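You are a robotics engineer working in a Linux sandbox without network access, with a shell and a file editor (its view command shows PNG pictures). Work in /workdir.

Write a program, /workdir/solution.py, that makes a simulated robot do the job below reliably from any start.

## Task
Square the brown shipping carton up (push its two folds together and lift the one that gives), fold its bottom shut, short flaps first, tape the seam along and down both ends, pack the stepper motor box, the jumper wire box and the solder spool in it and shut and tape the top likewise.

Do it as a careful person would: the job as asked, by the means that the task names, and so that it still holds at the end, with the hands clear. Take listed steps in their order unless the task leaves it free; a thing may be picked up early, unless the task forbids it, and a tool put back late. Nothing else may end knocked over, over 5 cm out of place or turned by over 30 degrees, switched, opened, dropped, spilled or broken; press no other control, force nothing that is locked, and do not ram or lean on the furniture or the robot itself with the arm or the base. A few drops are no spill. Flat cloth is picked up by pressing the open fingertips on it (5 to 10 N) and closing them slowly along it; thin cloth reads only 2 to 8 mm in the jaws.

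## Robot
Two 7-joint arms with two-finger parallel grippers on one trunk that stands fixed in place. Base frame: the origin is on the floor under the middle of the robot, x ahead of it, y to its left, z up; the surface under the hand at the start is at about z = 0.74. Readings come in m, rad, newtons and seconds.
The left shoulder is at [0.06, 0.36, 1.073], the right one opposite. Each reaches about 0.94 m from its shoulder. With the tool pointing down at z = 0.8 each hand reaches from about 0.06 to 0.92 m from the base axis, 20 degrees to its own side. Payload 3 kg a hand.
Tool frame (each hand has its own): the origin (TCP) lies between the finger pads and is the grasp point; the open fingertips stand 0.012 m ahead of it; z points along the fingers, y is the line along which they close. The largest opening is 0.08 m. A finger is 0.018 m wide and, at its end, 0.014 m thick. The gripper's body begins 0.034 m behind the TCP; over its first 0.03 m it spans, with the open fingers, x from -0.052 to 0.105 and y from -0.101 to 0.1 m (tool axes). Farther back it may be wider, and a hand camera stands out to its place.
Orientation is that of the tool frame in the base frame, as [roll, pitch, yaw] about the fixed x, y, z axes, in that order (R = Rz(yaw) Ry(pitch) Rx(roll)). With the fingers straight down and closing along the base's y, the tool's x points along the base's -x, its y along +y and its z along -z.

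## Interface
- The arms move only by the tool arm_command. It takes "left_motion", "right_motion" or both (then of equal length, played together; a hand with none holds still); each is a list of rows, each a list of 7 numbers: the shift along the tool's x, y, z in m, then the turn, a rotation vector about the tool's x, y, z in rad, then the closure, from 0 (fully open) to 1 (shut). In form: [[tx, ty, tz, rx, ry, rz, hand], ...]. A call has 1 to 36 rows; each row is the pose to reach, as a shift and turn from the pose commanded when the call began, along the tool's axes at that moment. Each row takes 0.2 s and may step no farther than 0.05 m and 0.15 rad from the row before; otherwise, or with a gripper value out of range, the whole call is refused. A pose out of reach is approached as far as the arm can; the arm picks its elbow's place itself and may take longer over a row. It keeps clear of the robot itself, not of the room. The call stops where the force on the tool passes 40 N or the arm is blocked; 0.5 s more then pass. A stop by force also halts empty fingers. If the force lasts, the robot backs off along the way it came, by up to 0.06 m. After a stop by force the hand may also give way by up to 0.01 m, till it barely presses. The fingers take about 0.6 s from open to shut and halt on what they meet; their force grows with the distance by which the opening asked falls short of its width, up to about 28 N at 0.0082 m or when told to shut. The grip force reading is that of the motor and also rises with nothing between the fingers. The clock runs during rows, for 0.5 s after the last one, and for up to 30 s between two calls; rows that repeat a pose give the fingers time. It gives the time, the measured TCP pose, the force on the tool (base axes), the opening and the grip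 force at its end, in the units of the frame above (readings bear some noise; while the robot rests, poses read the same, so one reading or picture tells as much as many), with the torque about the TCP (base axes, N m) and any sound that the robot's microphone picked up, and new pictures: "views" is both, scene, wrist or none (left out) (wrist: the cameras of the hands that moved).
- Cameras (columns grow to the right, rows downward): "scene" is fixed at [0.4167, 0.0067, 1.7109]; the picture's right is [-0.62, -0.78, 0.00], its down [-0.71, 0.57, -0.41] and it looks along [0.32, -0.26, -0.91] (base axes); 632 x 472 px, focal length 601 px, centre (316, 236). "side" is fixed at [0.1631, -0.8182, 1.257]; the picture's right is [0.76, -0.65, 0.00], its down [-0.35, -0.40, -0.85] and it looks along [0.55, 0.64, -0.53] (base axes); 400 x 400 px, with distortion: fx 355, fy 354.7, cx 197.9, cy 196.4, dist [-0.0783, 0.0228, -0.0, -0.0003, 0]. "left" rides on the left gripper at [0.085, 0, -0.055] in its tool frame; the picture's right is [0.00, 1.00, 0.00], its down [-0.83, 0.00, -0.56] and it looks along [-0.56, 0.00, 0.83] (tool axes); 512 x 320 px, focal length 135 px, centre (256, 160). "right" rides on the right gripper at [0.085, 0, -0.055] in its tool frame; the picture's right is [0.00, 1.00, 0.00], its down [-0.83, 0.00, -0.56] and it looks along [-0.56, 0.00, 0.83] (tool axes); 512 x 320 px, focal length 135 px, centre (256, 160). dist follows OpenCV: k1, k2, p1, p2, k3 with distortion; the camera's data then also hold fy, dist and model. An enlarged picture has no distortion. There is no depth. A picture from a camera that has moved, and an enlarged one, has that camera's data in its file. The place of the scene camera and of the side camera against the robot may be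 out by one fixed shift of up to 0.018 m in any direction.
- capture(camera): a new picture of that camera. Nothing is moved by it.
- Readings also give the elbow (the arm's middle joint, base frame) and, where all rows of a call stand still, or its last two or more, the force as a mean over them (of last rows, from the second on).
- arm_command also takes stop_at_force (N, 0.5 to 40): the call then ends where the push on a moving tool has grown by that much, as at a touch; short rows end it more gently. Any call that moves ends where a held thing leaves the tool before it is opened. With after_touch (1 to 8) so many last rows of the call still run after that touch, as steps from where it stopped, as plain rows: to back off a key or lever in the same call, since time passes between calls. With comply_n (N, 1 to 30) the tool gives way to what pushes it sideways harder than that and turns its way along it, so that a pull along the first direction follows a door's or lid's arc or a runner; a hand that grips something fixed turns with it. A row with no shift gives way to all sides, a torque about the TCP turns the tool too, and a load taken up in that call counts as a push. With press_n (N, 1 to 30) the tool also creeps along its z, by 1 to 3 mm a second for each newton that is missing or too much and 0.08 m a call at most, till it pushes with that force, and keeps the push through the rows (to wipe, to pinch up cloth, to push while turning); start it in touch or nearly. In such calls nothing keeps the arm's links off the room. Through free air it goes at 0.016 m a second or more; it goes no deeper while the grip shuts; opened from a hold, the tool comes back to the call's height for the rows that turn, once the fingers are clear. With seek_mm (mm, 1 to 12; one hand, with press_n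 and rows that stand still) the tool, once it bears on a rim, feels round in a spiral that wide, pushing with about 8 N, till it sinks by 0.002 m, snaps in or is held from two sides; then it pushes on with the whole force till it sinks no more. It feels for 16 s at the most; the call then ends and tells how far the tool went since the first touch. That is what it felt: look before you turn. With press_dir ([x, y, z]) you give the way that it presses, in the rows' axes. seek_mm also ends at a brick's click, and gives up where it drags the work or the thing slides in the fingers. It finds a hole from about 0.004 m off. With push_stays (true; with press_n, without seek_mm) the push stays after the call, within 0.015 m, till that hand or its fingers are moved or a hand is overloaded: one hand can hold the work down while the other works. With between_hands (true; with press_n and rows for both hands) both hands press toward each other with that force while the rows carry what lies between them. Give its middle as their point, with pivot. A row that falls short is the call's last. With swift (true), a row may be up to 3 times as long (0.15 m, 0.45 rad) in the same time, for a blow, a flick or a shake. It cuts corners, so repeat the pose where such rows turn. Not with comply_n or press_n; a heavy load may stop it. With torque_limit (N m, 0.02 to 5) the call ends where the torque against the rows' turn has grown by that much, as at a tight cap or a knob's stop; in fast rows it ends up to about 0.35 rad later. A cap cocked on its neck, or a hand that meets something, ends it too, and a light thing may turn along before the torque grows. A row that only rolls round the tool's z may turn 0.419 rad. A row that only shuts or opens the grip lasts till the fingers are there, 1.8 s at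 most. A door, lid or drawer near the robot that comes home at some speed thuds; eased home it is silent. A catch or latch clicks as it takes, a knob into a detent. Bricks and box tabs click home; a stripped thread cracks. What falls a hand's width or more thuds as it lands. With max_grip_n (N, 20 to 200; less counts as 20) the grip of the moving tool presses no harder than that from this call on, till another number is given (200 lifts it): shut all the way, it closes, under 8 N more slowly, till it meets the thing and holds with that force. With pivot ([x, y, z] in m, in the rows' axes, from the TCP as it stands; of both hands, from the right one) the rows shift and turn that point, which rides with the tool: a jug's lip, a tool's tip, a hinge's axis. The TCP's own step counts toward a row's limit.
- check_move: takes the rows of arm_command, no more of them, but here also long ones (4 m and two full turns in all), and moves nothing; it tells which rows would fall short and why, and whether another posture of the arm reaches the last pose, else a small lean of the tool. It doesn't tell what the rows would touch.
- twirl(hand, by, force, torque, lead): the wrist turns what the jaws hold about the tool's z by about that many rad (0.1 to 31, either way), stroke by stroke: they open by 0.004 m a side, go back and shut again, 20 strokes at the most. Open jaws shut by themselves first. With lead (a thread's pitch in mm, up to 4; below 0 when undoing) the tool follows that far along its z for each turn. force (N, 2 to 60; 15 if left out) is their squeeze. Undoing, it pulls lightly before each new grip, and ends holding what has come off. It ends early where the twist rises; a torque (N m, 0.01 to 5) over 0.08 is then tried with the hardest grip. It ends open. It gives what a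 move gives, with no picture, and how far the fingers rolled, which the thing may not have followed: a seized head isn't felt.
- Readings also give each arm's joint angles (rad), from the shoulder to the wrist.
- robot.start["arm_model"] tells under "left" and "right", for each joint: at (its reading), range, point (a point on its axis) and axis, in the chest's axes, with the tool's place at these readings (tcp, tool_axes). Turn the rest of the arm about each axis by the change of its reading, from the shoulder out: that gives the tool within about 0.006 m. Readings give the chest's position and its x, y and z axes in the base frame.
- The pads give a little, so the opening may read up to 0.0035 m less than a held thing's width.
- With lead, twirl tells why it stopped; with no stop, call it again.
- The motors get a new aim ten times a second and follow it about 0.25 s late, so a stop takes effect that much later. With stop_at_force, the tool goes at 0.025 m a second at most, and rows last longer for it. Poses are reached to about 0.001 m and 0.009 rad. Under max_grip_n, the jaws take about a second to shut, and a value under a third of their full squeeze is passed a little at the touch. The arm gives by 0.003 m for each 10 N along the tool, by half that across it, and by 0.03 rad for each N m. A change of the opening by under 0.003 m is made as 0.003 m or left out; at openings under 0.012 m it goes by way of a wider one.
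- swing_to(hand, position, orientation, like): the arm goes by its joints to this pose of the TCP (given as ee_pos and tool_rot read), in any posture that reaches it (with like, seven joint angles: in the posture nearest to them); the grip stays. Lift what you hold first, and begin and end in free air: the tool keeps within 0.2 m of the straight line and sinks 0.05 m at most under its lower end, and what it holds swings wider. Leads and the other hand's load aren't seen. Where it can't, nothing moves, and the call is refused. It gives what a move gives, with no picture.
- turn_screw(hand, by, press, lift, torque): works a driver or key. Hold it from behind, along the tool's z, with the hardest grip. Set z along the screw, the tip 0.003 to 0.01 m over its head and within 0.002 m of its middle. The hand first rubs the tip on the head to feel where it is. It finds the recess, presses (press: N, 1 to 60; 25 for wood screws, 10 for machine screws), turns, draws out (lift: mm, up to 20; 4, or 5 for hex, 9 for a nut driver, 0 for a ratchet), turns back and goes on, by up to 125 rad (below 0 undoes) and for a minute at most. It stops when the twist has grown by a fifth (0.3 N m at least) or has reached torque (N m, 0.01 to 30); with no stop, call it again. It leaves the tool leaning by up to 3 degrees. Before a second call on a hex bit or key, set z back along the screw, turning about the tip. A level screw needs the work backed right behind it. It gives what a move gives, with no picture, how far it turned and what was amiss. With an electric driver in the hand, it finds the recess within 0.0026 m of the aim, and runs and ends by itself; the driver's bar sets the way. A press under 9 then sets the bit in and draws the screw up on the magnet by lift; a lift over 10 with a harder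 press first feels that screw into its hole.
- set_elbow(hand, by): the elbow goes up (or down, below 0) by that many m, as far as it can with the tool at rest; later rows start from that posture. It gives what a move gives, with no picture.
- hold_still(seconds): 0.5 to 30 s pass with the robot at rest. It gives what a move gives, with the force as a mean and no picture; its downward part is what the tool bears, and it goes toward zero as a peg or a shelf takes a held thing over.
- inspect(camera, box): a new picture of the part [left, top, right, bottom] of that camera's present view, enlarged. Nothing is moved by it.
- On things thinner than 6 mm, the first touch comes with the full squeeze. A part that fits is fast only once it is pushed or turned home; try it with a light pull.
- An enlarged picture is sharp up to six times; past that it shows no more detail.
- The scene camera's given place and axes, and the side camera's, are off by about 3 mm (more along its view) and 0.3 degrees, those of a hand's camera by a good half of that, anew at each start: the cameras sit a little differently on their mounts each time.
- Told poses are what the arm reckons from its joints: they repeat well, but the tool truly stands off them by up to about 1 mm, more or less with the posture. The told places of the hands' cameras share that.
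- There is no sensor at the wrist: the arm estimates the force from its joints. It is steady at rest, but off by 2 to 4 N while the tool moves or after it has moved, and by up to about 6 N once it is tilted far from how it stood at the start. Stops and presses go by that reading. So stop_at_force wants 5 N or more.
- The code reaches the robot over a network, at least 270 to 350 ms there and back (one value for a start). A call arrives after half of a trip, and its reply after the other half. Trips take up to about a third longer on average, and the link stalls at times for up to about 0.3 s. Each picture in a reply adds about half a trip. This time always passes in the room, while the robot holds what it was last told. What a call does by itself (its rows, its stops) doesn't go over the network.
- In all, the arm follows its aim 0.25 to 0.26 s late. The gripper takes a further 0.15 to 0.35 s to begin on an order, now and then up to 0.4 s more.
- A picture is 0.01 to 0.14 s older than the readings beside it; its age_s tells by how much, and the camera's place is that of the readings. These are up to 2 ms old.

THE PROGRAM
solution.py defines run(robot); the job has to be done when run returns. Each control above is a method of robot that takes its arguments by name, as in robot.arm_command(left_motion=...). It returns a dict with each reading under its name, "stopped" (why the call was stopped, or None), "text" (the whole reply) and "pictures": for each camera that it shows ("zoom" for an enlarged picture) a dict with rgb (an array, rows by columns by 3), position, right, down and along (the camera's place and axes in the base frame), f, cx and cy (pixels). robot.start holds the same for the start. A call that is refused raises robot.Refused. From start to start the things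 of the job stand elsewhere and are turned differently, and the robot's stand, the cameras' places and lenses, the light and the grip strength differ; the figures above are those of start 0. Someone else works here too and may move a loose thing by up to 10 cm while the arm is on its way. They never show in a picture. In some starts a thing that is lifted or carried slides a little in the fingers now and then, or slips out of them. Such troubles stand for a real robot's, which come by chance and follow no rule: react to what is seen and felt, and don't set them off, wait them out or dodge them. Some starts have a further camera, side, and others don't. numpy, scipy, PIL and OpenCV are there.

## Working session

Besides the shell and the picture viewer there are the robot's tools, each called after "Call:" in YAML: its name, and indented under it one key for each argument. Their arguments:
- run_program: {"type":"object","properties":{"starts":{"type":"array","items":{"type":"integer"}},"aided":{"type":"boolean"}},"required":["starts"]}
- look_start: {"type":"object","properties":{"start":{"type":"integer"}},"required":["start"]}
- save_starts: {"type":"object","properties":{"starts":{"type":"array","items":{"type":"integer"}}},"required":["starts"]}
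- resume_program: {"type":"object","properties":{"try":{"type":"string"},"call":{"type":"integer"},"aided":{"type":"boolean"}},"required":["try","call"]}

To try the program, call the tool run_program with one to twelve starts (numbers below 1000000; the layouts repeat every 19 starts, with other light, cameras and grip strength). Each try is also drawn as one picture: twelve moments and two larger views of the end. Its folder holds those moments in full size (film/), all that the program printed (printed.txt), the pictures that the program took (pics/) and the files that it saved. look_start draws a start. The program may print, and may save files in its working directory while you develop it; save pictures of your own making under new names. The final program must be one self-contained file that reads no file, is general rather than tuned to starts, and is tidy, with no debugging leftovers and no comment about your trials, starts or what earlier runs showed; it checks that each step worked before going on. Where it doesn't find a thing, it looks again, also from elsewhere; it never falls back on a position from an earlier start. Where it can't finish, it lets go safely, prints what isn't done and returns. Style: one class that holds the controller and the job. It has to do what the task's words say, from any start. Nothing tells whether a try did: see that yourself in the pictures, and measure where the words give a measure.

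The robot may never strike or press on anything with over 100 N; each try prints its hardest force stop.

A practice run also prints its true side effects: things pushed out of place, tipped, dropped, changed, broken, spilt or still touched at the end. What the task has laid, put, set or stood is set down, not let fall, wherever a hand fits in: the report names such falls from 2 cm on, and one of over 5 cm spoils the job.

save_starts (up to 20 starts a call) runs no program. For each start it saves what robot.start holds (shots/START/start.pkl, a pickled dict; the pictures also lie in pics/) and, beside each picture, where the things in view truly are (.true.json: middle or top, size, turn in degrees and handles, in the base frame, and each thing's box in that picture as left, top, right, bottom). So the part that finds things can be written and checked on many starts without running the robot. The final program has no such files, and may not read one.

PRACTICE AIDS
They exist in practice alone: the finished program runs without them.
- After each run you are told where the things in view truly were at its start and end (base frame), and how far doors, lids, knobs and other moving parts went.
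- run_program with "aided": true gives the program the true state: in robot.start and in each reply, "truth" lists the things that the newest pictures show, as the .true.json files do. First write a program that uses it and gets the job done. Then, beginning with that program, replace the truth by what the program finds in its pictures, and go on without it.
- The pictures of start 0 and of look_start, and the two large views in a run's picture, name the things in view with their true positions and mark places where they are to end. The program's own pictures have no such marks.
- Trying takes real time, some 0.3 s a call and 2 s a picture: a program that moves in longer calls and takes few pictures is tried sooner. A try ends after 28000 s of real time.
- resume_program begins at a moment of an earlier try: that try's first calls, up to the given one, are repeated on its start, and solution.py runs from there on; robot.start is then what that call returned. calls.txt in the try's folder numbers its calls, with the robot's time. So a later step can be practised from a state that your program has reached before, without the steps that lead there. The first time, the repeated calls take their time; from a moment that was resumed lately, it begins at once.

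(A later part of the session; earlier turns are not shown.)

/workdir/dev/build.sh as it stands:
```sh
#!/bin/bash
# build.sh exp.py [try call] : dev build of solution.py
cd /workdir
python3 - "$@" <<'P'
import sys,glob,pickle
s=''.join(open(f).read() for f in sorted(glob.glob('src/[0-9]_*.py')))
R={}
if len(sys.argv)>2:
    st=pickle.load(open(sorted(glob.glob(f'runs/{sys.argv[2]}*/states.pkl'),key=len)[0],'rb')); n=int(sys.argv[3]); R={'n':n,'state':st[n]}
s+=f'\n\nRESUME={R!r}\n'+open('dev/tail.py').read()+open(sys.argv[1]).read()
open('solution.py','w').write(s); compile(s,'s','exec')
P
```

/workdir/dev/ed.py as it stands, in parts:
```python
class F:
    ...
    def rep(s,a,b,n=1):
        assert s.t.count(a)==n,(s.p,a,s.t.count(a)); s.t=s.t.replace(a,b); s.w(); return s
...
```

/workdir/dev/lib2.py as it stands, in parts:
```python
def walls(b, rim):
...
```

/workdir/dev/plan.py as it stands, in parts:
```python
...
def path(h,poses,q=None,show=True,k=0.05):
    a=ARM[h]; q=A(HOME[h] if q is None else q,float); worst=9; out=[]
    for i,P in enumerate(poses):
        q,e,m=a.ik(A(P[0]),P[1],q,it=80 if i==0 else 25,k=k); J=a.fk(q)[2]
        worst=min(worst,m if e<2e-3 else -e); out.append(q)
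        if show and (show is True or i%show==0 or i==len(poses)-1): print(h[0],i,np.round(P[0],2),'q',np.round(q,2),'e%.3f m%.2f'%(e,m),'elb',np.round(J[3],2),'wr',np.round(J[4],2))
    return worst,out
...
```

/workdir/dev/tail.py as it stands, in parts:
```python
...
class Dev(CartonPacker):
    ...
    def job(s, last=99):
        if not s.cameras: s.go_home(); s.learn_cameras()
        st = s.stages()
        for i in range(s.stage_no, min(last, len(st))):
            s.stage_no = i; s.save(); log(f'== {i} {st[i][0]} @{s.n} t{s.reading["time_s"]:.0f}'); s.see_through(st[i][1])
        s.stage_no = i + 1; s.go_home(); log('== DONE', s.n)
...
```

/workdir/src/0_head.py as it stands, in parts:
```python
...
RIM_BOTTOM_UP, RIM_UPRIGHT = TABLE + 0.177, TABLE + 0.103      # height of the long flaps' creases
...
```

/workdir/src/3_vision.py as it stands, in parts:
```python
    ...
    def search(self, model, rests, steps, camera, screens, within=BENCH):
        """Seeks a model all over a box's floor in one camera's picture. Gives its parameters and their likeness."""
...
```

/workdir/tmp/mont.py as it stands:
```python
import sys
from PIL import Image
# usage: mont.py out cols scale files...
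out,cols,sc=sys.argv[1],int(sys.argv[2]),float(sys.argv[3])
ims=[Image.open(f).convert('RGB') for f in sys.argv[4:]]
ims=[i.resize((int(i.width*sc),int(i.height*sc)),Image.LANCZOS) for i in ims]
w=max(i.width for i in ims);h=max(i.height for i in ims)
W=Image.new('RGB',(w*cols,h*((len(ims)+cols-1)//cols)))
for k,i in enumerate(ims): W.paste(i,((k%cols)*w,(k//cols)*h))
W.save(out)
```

```bash
cd /workdir && cat dev/tail.py dev/lib2.py dev/replay.py; cat tmp/v2.py; ls runs | tail -30
```

```text
# ======================= development harness =======================
import sys, re, pickle, traceback
np.set_printoptions(precision=4, suppress=True, linewidth=200)
LOG = open('log.txt', 'w')
def log(*a): print(*a, file=LOG, flush=True)
A = np.array
class Dev(CartonPacker):
    def __init__(s, robot):
        s.T = {}; s.stage_no = 0; s.n = RESUME.get('n', 0); s.states = {}; s.pend = None
        super().__init__(robot)
        s.__dict__.update(pickle.loads(RESUME['state']) if RESUME else {})
        if RESUME and 'gun_home' not in pickle.loads(RESUME['state']): s.gun = None
        s.note(robot.start)
        for c in s.cameras.values(): c.setdefault('shift', np.zeros(3))
    def note(s, o):
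        for t in o.get('truth', []) or []: s.T[t['name'].replace('brown shipping carton', 'c')] = dict(t, n=s.n)
    def save(s):
        s.states[s.n] = pickle.dumps({k: v for k, v in s.__dict__.items() if k not in ('robot', 'reading', 'T', 'n', 'states', 'pend', 'views', 'sought', 'vlog') and not callable(v)})
        if s.pend:
            tag, hs, o = s.pend; s.pend = None
            extra = [re.sub(r'out of reach, approached as far as the arm can: row \d+', 'out of reach', l)[:140] for l in o['text'].split('\n') if l and not l.startswith(('time_s', 'left_', 'right_', 'chest', 'left joints', 'right joints', 'stops so far'))]
            out = f"#{s.n} t{o['time_s']:.0f} {tag}"
            for h in hs:
                e = np.round((s.pose(h)[0] - s.aim[h][0]) * 1000).astype(int); q = A(o[h + '_joint angles'])
                lo, hi = A(s.robot.start.get('arm_model', LIM)[h]['range']).T if False else LIM
                m = np.minimum(q - lo, hi - q)
                out += f" |{h[0]} e{e.tolist()} F{np.round(o[h + '_force']).astype(int).tolist()}" + (f" gap{o[h + '_finger_gap'] * 1000:.1f}" if o[h + '_grasp_force'] > 5 else '') + (f" LIM q{np.round(q, 2).tolist()}" if m.min() < .15 else '')
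            log(out.replace(', ', ','), *extra)
    def call(s, control, **k):
        s.save(); s.n += 1
        if s.n == RESUME.get('n', 0) + 760: raise SystemError('call cap')
        try: o = super().call(control, **k)
        except Exception as e:
            log('#', s.n, 'REFUSED', control, str(e)[:300]); raise
        if o.get('pictures'): s.note(o)
        if control in ('arm_command', 'swing_to'):
            tag = [f.name for f in traceback.extract_stack() if f.name not in ('call', 'move', 'move_both', 'move_hand', 'carry', 'swing', 'grip', '<listcomp>', '<lambda>')][-1]
            s.pend = (tag[:12], [h for h in SIDES if h + '_motion' in k or k.get('hand') == h], o)
        return o
    def finish(s):
        s.save(); pickle.dump(s.states, open('states.pkl', 'wb'))
    def peek(s, *cams, tag=''):
        n0 = s.n + 1
        for c in cams or ('scene',): s.call('capture', camera=c)
        new = {k: t for k, t in s.T.items() if t['n'] >= n0}
        log('   PEEK', s.n, tag, ' '.join(''.join(w[0] for w in k.split()[1:]) + ':%.0f' % t['now'] for k, t in sorted(new.items()) if 'now' in t),
            *[f"{k[:8]}:{t.get('centre', t.get('top'))} y{t.get('yaw')}" + (f" t{t['tilt']}" if t.get('tilt') else '') for k, t in new.items() if k == 'c inside' or ('I' in tag and k in SIZES) or ('G' in tag and 'tape' in k)])
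        return new
    def true_flat(s):
        new = s.peek('scene')
        if 'c back wall' not in new: new.update(s.peek('right', 'left'))
        a = A(new['c back wall']['pivot']); u = unit(np.cross(A(new['c back wall']['axis']) * [1, 1, 0], Z)); a[2] = TABLE
        log('   flat', a + .185 * u, np.degrees(np.arctan2(u[1], u[0])))
        return a + 0.185 * u, np.degrees(np.arctan2(u[1], u[0]))
    def true_box(s, near, tag=''):
        t = s.peek('scene', tag=tag)['c inside']
        return A([*t['top'][:2], TABLE]), near + wrap(t['yaw'] - near, 180)
    def true_side(s):
        new = s.peek('scene'); t = new['c inside']; a = wrap(t['yaw'] + 90, 180)
        c = A([*t['top'][:2], TABLE]) + rot(Z, a) @ A([.045, -.0765 * cos(180 - s.T['c back wall']['now']), 0])
        log('   side', c, a); return c, a
    def zoom(s, cam, p, size):
        if cam in SIDES or not hasattr(s, 'cam_' + cam):
            c = s.call('capture', camera=cam)['pictures'][cam]; setattr(s, 'cam_' + cam, dict(c, rgb=np.zeros(c['rgb'].shape[:2] + (0,))))
        c = getattr(s, 'cam_' + cam)
        d = A(p) - c['position']; z = d @ c['along']; u = c['cx'] + c['f'] * (d @ c['right']) / z; v = c['cy'] + c['f'] * (d @ c['down']) / z; r = c['f'] * size / z / 2
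        H, W = c['rgb'].shape[:2]
        return s.call('inspect', camera=cam, box=[int(max(0, u - r)), int(max(0, v - r)), int(min(W, u + r)), int(min(H, v + r))])
    def tr(s, model, found):
        """truth against a fit"""
        T = {k: t for k, t in s.T.items() if t['n'] >= s.n - 2}; fn = getattr(model, 'func', model).__name__
        try:
            if fn == 'resting_gun':
                w = T['red tape gun']; name = GUN; per = 360; d = A(w['centre']) - w['handles'][0]; yaw = w['yaw']
                if found[3] == 180: yaw = np.degrees(np.arctan2(d[1], d[0])) + 10.9
                t = (*(w['handles'][0] + rot(Z, yaw) @ rot(Y, -found[4]) @ rot(X, found[3]) @ A([.125, .029, 0]))[:2], yaw); extra = f" tilt{w['tilt']} dz{d[2] * 1e3:.0f}" if w['tilt'] or found[3] else ''
            elif fn == 'placed':
                name = [k for k, v in [*LOOKS.items(), *HUES.items()] if v is model.args[0]][0]
                if name == FLAT:
                    w = T['c back wall']; a = A(w['pivot']); u = unit(np.cross(A(w['axis']) * [1, 1, 0], Z)); t = (*(a + .185 * u)[:2], np.degrees(np.arctan2(u[1], u[0]))); per = 180
                elif name == ON_END: return name
                else: w = T[name]; t = (*w['centre'][:2], w['yaw'] - 90); per = 1 if name == SPOOL else 360
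                extra = f" tilt{w['tilt']}" if w.get('tilt') else ''
            else:
                name = fn[:8]; per = 180; extra = ' T ' + ' '.join(''.join(w[0] for w in k.split()[1:]) + ':%.0f' % t['now'] for k, t in sorted(T.items()) if 'now' in t and (k == 'c back wall' or abs(t['now']) > 1.5 and 'flap' in k and abs(t['now'] - 90) > .7))
                ws = [t for k, t in T.items() if 'wall' in k]; b = T['c back wall']; c = T['c']
                t = (*((A(b['centre']) + c['centre']) / 2)[:2], c['yaw'])
            return f"{name[:8]} err({(found[0] - t[0]) * 1e3:.0f},{(found[1] - t[1]) * 1e3:.0f},{wrap(found[2] - t[2], per):.1f}){extra}"
        except KeyError:
            if fn == 'resting_gun': return GUN
            if fn != 'placed' and 'c inside' in T:
                w = T['c inside']; return f"{name} err~({(found[0] - w['top'][0]) * 1e3:.0f},{(found[1] - w['top'][1]) * 1e3:.0f},{wrap(found[2] - w['yaw'], 180):.1f}){extra}"
            return name[:8] + (extra if fn != 'placed' else '')
    def measure(s, model, guess, steps, cameras, screens=()):
        f, q = super().measure(model, guess, steps, cameras, screens)
        who = traceback.extract_stack()[-2].name
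        log(f"   m{s.n} {who[:4]} {''.join(c[0] for c in cameras)} q{q * 100:.0f} ({f[0]:.3f},{f[1]:.3f},{','.join('%.0f' % v for v in f[2:])}) d{np.hypot(*(f[:2] - np.atleast_2d(guess)[0][:2])) * 1e3:.0f}", s.tr(model, f))
        if os.environ.get('DRAW', '1'):
            ims = []
            for v in s.views:
                im = np.ascontiguousarray(v['rgb'][..., ::-1]); im[v['free'] == 0] //= 2
                for _, parts in model(*f): cv2.drawContours(im, cv2.findContours(silhouette(v, parts), cv2.RETR_LIST, cv2.CHAIN_APPROX_NONE)[0], -1, (0, 255, 255), 1)
                ims.append(cv2.resize(im, (400, 250)))
            if ims: cv2.imwrite(f'm{s.n:03d}.jpg', np.hstack(ims))
        return f, q
    def search(s, model, rest, steps, camera, *a):
        f, q = super().search(model, rest, steps, camera, *a)
        log(f"   s{s.n} {camera} q{q * 100:.0f}", '' if f is None else f"({f[0]:.3f},{f[1]:.3f},{','.join('%.0f' % v for v in f[2:])}) " + s.tr(model, f)); return f, q
    def job(s, last=99):
        if not s.cameras: s.go_home(); s.learn_cameras()
        st = s.stages()
        for i in range(s.stage_no, min(last, len(st))):
            s.stage_no = i; s.save(); log(f'== {i} {st[i][0]} @{s.n} t{s.reading["time_s"]:.0f}'); s.see_through(st[i][1])
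        s.stage_no = i + 1; s.go_home(); log('== DONE', s.n)
import os, builtins
def print(*a, **k):
    if k: return builtins.print(*a, **k)
    log('!!', *a)
LIM = A([[-2.86, -1.73, -2.86, 0.1, -2.86, -0.58, -3.65], [2.86, 1.73, 2.86, 3.04, 2.86, 3.12, 2.08]])
def run(robot):
    b = Dev(robot)
    try: main(b)
    except Exception:
        log(traceback.format_exc()[-500:]); b.peek('scene', 'left', 'right', tag='IG')
    finally: b.finish()
def walls(b, rim):
    c, yaw = b.carton; ax = rot(Z, yaw); top = c + Z * (rim - TABLE)
    b.go_home()
    b.move(right=[(top + ax @ A([-.16, 0, .12]), down(yaw), 0), (top + ax @ A([-.16, 0, .03]), down(yaw, -12), 0)])
    b.zoom('right', top + ax @ A([-.113, 0, -.04]), .16)
    b.move(right=[(top + ax @ A([-.16, 0, .12]), down(yaw), 0)])
    b.move(right=b.turning('right', top + ax @ A([.14, 0, .1]), yaw + 180))
    b.move(right=[(top + ax @ A([.15, 0, .035]), down(yaw + 180, -10), 0)])
    b.zoom('right', top + ax @ A([.113, 0, -.04]), .16)
    b.move(right=[(top + ax @ A([.14, 0, .12]), down(yaw + 180), 0)])
    b.go_home()
    b.zoom('scene', top, .3)
def probe(b, rim, tag=''):
    """true roller place in the carton's frame, and the gun's tilt"""
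    n0 = b.n; b.call('capture', camera='scene'); t = b.T.get('red tape gun')
    if not t or t['n'] <= n0: b.call('capture', camera='left'); t = b.T.get('red tape gun')
    if not t or t['n'] <= n0: return log('   no truth')
    w = b.T['c inside']; yaw = 22 + wrap(w['yaw'] - 22, 180); ax = rot(Z, yaw)
    top = A([*w['top'][:2], rim + CARD / 2]) - ax @ X * .002
    d = (A(t['centre']) - t['handles'][0]) @ ax; tilt = np.degrees(np.arctan2(d[0], -d[2])) - 10.9
    h = (A(t['handles'][0]) - top) @ ax; r = h + A([.234 * sin(tilt) - .03 * cos(tilt), d[1] * 2.5, -.234 * cos(tilt) - .03 * sin(tilt)])
    log(f'   PROBE {tag} tilt{tilt:.1f} roller{np.round(r * 1000).astype(int).tolist()}')
"""offline re-measurement of logged measures"""
import glob,re,pickle,json,sys,cv2,numpy as np
src=''.join(open(f).read() for f in sorted(glob.glob('/workdir/src/[0-9]_*.py'))); exec(src)
def load(f):
    j=json.load(open(f[:-4]+'.json')); j=j.get('camera',j) if isinstance(j.get('camera'),dict) else j
    return {**{k:np.array(v) if isinstance(v,list) else v for k,v in j.items()},'rgb':cv2.imread(f)[...,::-1]}
def cases(pattern,what):
    for d in sorted(glob.glob(f'/workdir/runs/{pattern}')):
        fs=[f for f in sorted(glob.glob(d+'/pics/*.png'),key=lambda f:int(f.split('/')[-1].split('_')[0])) if not f.split('/')[-1].startswith('000')]
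        pc=[int(c[0]) for c in (l.split() for l in open(d+'/calls.txt') if l[0].isdigit()) if c[3] in('inspect','capture')]
        if not fs: continue
        pc=pc[len(pc)-len(fs):]; st=pickle.load(open(d+'/states.pkl','rb'))
        for l in open(d+'/log.txt',errors='ignore'):
            m=re.match(r'\s+m(\d+) (\w+) (\w+) q(\d+) \(([^)]*)\) d\d+ (.*?) +err\(([^)]*)\)',l)
            if not m or not m[6].startswith(what): continue
            n=int(m[1]); cams=[{'s':'scene','l':'left','r':'right'}[c] for c in m[3]]
            found=np.array(eval(m[5]+',')); err=np.array(eval(m[7])); truth=found.copy(); truth[:3]-=err*[.001,.001,1]
            b=CartonPacker.__new__(CartonPacker); b.__dict__.update(pickle.loads(st[n])); r={}
            for h in SIDES:
                p,a=b.aim[h]; r[h+'_ee_pos']=p; r[h+'_tool_rot']=Rotation.from_matrix(a).as_euler('xyz'); r[h+'_finger_gap']=OPENING*(1-b.closure[h])
                r[h+'_elbow']=np.array([.1,.33*SIDES[h],1.39])
            b.reading=r
            try: pics={c:fs[pc.index(n-len(cams)+1+i)] for i,c in enumerate(cams)}
            except ValueError: continue
            def call(control,camera,pics=pics,**k): return {'pictures':{'zoom':load(pics[camera])}}
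            b.call=call
            yield dict(run=d.split('/')[-1],n=n,who=m[2],cams=cams,q=int(m[4]),found=found,err=err,truth=truth,b=b)
import sys; sys.path.insert(0,'/workdir/dev')
from replay import *
import replay
from multiprocessing import Pool
top=block((-0.012,0.025),(-0.028,0.028),[0.048])
def band(h): return block((-0.025,0.025),(-0.028,0.028),(0.048-h,0.048))
G=('green',[band(.012),HIDDEN_BY,top]); P=('pale',[band(0)])
M={'s':LOOKS[SPOOL]}
def one(s):
    st=pickle.load(open(f'shots/{s}/start.pkl','rb'))
    class R: start=st
    b=CartonPacker(R); b.call=lambda control,camera,**k:{'pictures':st['pictures']}
    b.learn_cameras(); T={}
    for f in glob.glob(f'shots/{s}/pics/*.true.json'):
        j=json.load(open(f)); j=j if isinstance(j,list) else j.get('things',j)
        for t in j: T[t['name']]=t
    t=T.get(SPOOL); out=[]
    for cam in ('scene','left'):
        for k,L in M.items():
            f,q=b.search(partial(placed,L),[()],first_steps(SPOOL),cam,())
            d=99 if f is None or t is None else min(99,np.linalg.norm(f[:2]-t['centre'][:2])*1e3)
            out.append(f'{q*100:3.0f}/{d:2.0f}')
    return f'{s:>3} '+' '.join(out)
cv2.setNumThreads(1)
print('\n'.join(Pool(2).map(one,sorted(int(d.split('/')[1]) for d in glob.glob('shots/*')))))
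066_start7
067_start7
068_start5
069_start16
070_start1
070_start12
070_start13
070_start14
070_start15
070_start16
070_start17
070_start18
070_start4
071_start1
072_start1
073_start1
074_start1
074_start12
074_start14
074_start19
074_start21
074_start22
074_start24
074_start25
074_start26
074_start27
075_start19
076_start19
077_start22
078_start22
```

```bash
cd /workdir && cp -r src tmp/src_078 && cat dev/ed.py && python3 - <<'P'
import sys; sys.path.insert(0,'dev')
from ed import F
f=F('3')
f.rep("""            for camera in ('scene', *hands):
                rough, sure = self.search(model, rests, steps, camera, screens)
                if sure""","""            results = [self.search(model, rests, steps, camera, screens) for camera in ('scene', *hands)]
            for rough, sure in sorted(results, key=lambda result: -result[1]):
                if sure""")
P
grep -n "results" src/3_vision.py
```

```text
class F:
    def __init__(s,n):
        import glob; s.p=glob.glob(f'/workdir/src/{n}*.py')[0]; s.t=open(s.p).read()
    def rep(s,a,b,n=1):
        assert s.t.count(a)==n,(s.p,a,s.t.count(a)); s.t=s.t.replace(a,b); s.w(); return s
    def cut(s,a,b,new):
        i=s.t.index(a); j=s.t.index(b,i) if b else len(s.t); s.t=s.t[:i]+new+s.t[j:]; s.w(); return s
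    def w(s): open(s.p,'w').write(s.t)
99:            results = [self.search(model, rests, steps, camera, screens) for camera in ('scene', *hands)]
100:            for rough, sure in sorted(results, key=lambda result: -result[1]):
```

```bash
cd /workdir && cat dev/lib2.py > dev/jw.py && cat >> dev/jw.py <<'P'
def main(b):
    b.job(6); walls(b, RIM_BOTTOM_UP)
    b.job(); walls(b, RIM_UPRIGHT)
P
dev/build.sh dev/jw.py && cat dev/brief.py dev/pic.py
```

```text
"""brief.py runs... [-a]: stage lines, troubles and odd measurements"""
import sys,glob,re
al='-a' in sys.argv
for d in [d for a in sys.argv[1:] if a[0]!='-' for d in sorted(glob.glob(f'/workdir/runs/{a}' if 'start' in a else f'/workdir/runs/{a}_*'))]:
    print('#####',d.split('/')[-1]); o=[]; tb=False
    L=open(d+'/log.txt').read().split('\n')
    for l in L:
        if l.startswith('=='): o.append('\n'+re.sub(r'== (\d+) .* @',r'[\1]@',l)); continue
        if l.startswith('#'):
            if re.search('stopped|LIM|leant|of reach|REFUSED',l) and not re.search('set_down.*as much as',l): o.append('\n  '+re.sub(r' \(the readings.*|; the commanded.*|the force on the tool passed its limit','',l)[:200])
            continue
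        m=re.match(r'   ([ms])(\d+) (.*?)q(\d+) ',l)
        if m:
            e=re.search(r'err~?\((.*?),(.*?),(.*?)\)',l); q=int(m[4]); dd=re.search(r' d(\d+)',l); cart=re.search('standing|lying',l)
            odd=q<(65 if 'conf' in l and cart else 50 if 'solder' in l else 70 if re.search('stepper|jumper|tape g',l) else 86) or (m[1]=='m' and e and 'lying' not in l and (max(abs(float(e[1])),abs(float(e[2])))>(4.5 if 'conf' not in l else 6) or abs(float(e[3]))>2.5)) or 'tilt' in l
            if odd or al and cart: o.append('\n'+l[:130])
            continue
        if l.startswith('   PEEK') and not al or re.match(r'\s+(~|\^|File)|Traceback',l) or l.startswith('    '): continue
        if l: o.append('\n'+l.replace('Starting over, since ','').replace('a move was cut short ','')[:110])
    print(''.join(o).replace('\n[',' [').strip())
import glob,sys,subprocess
"""pic.py run cols scale calls...: montage of the pictures taken by these calls"""
d=sorted(glob.glob(f'/workdir/runs/{sys.argv[1]}*'),key=len)[0]
fs=[f for f in sorted(glob.glob(d+'/pics/*.png')) if not f.split('/')[-1].startswith('000')]
pc=[int(c[0]) for c in (l.split() for l in open(d+'/calls.txt') if l[0].isdigit()) if c[3] in('inspect','capture')]
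pc=pc[len(pc)-len(fs):]
subprocess.run(['python3','/workdir/tmp/mont.py','/workdir/tmp/m.png',sys.argv[2],sys.argv[3]]+[fs[pc.index(int(c))] for c in sys.argv[4:]])
```

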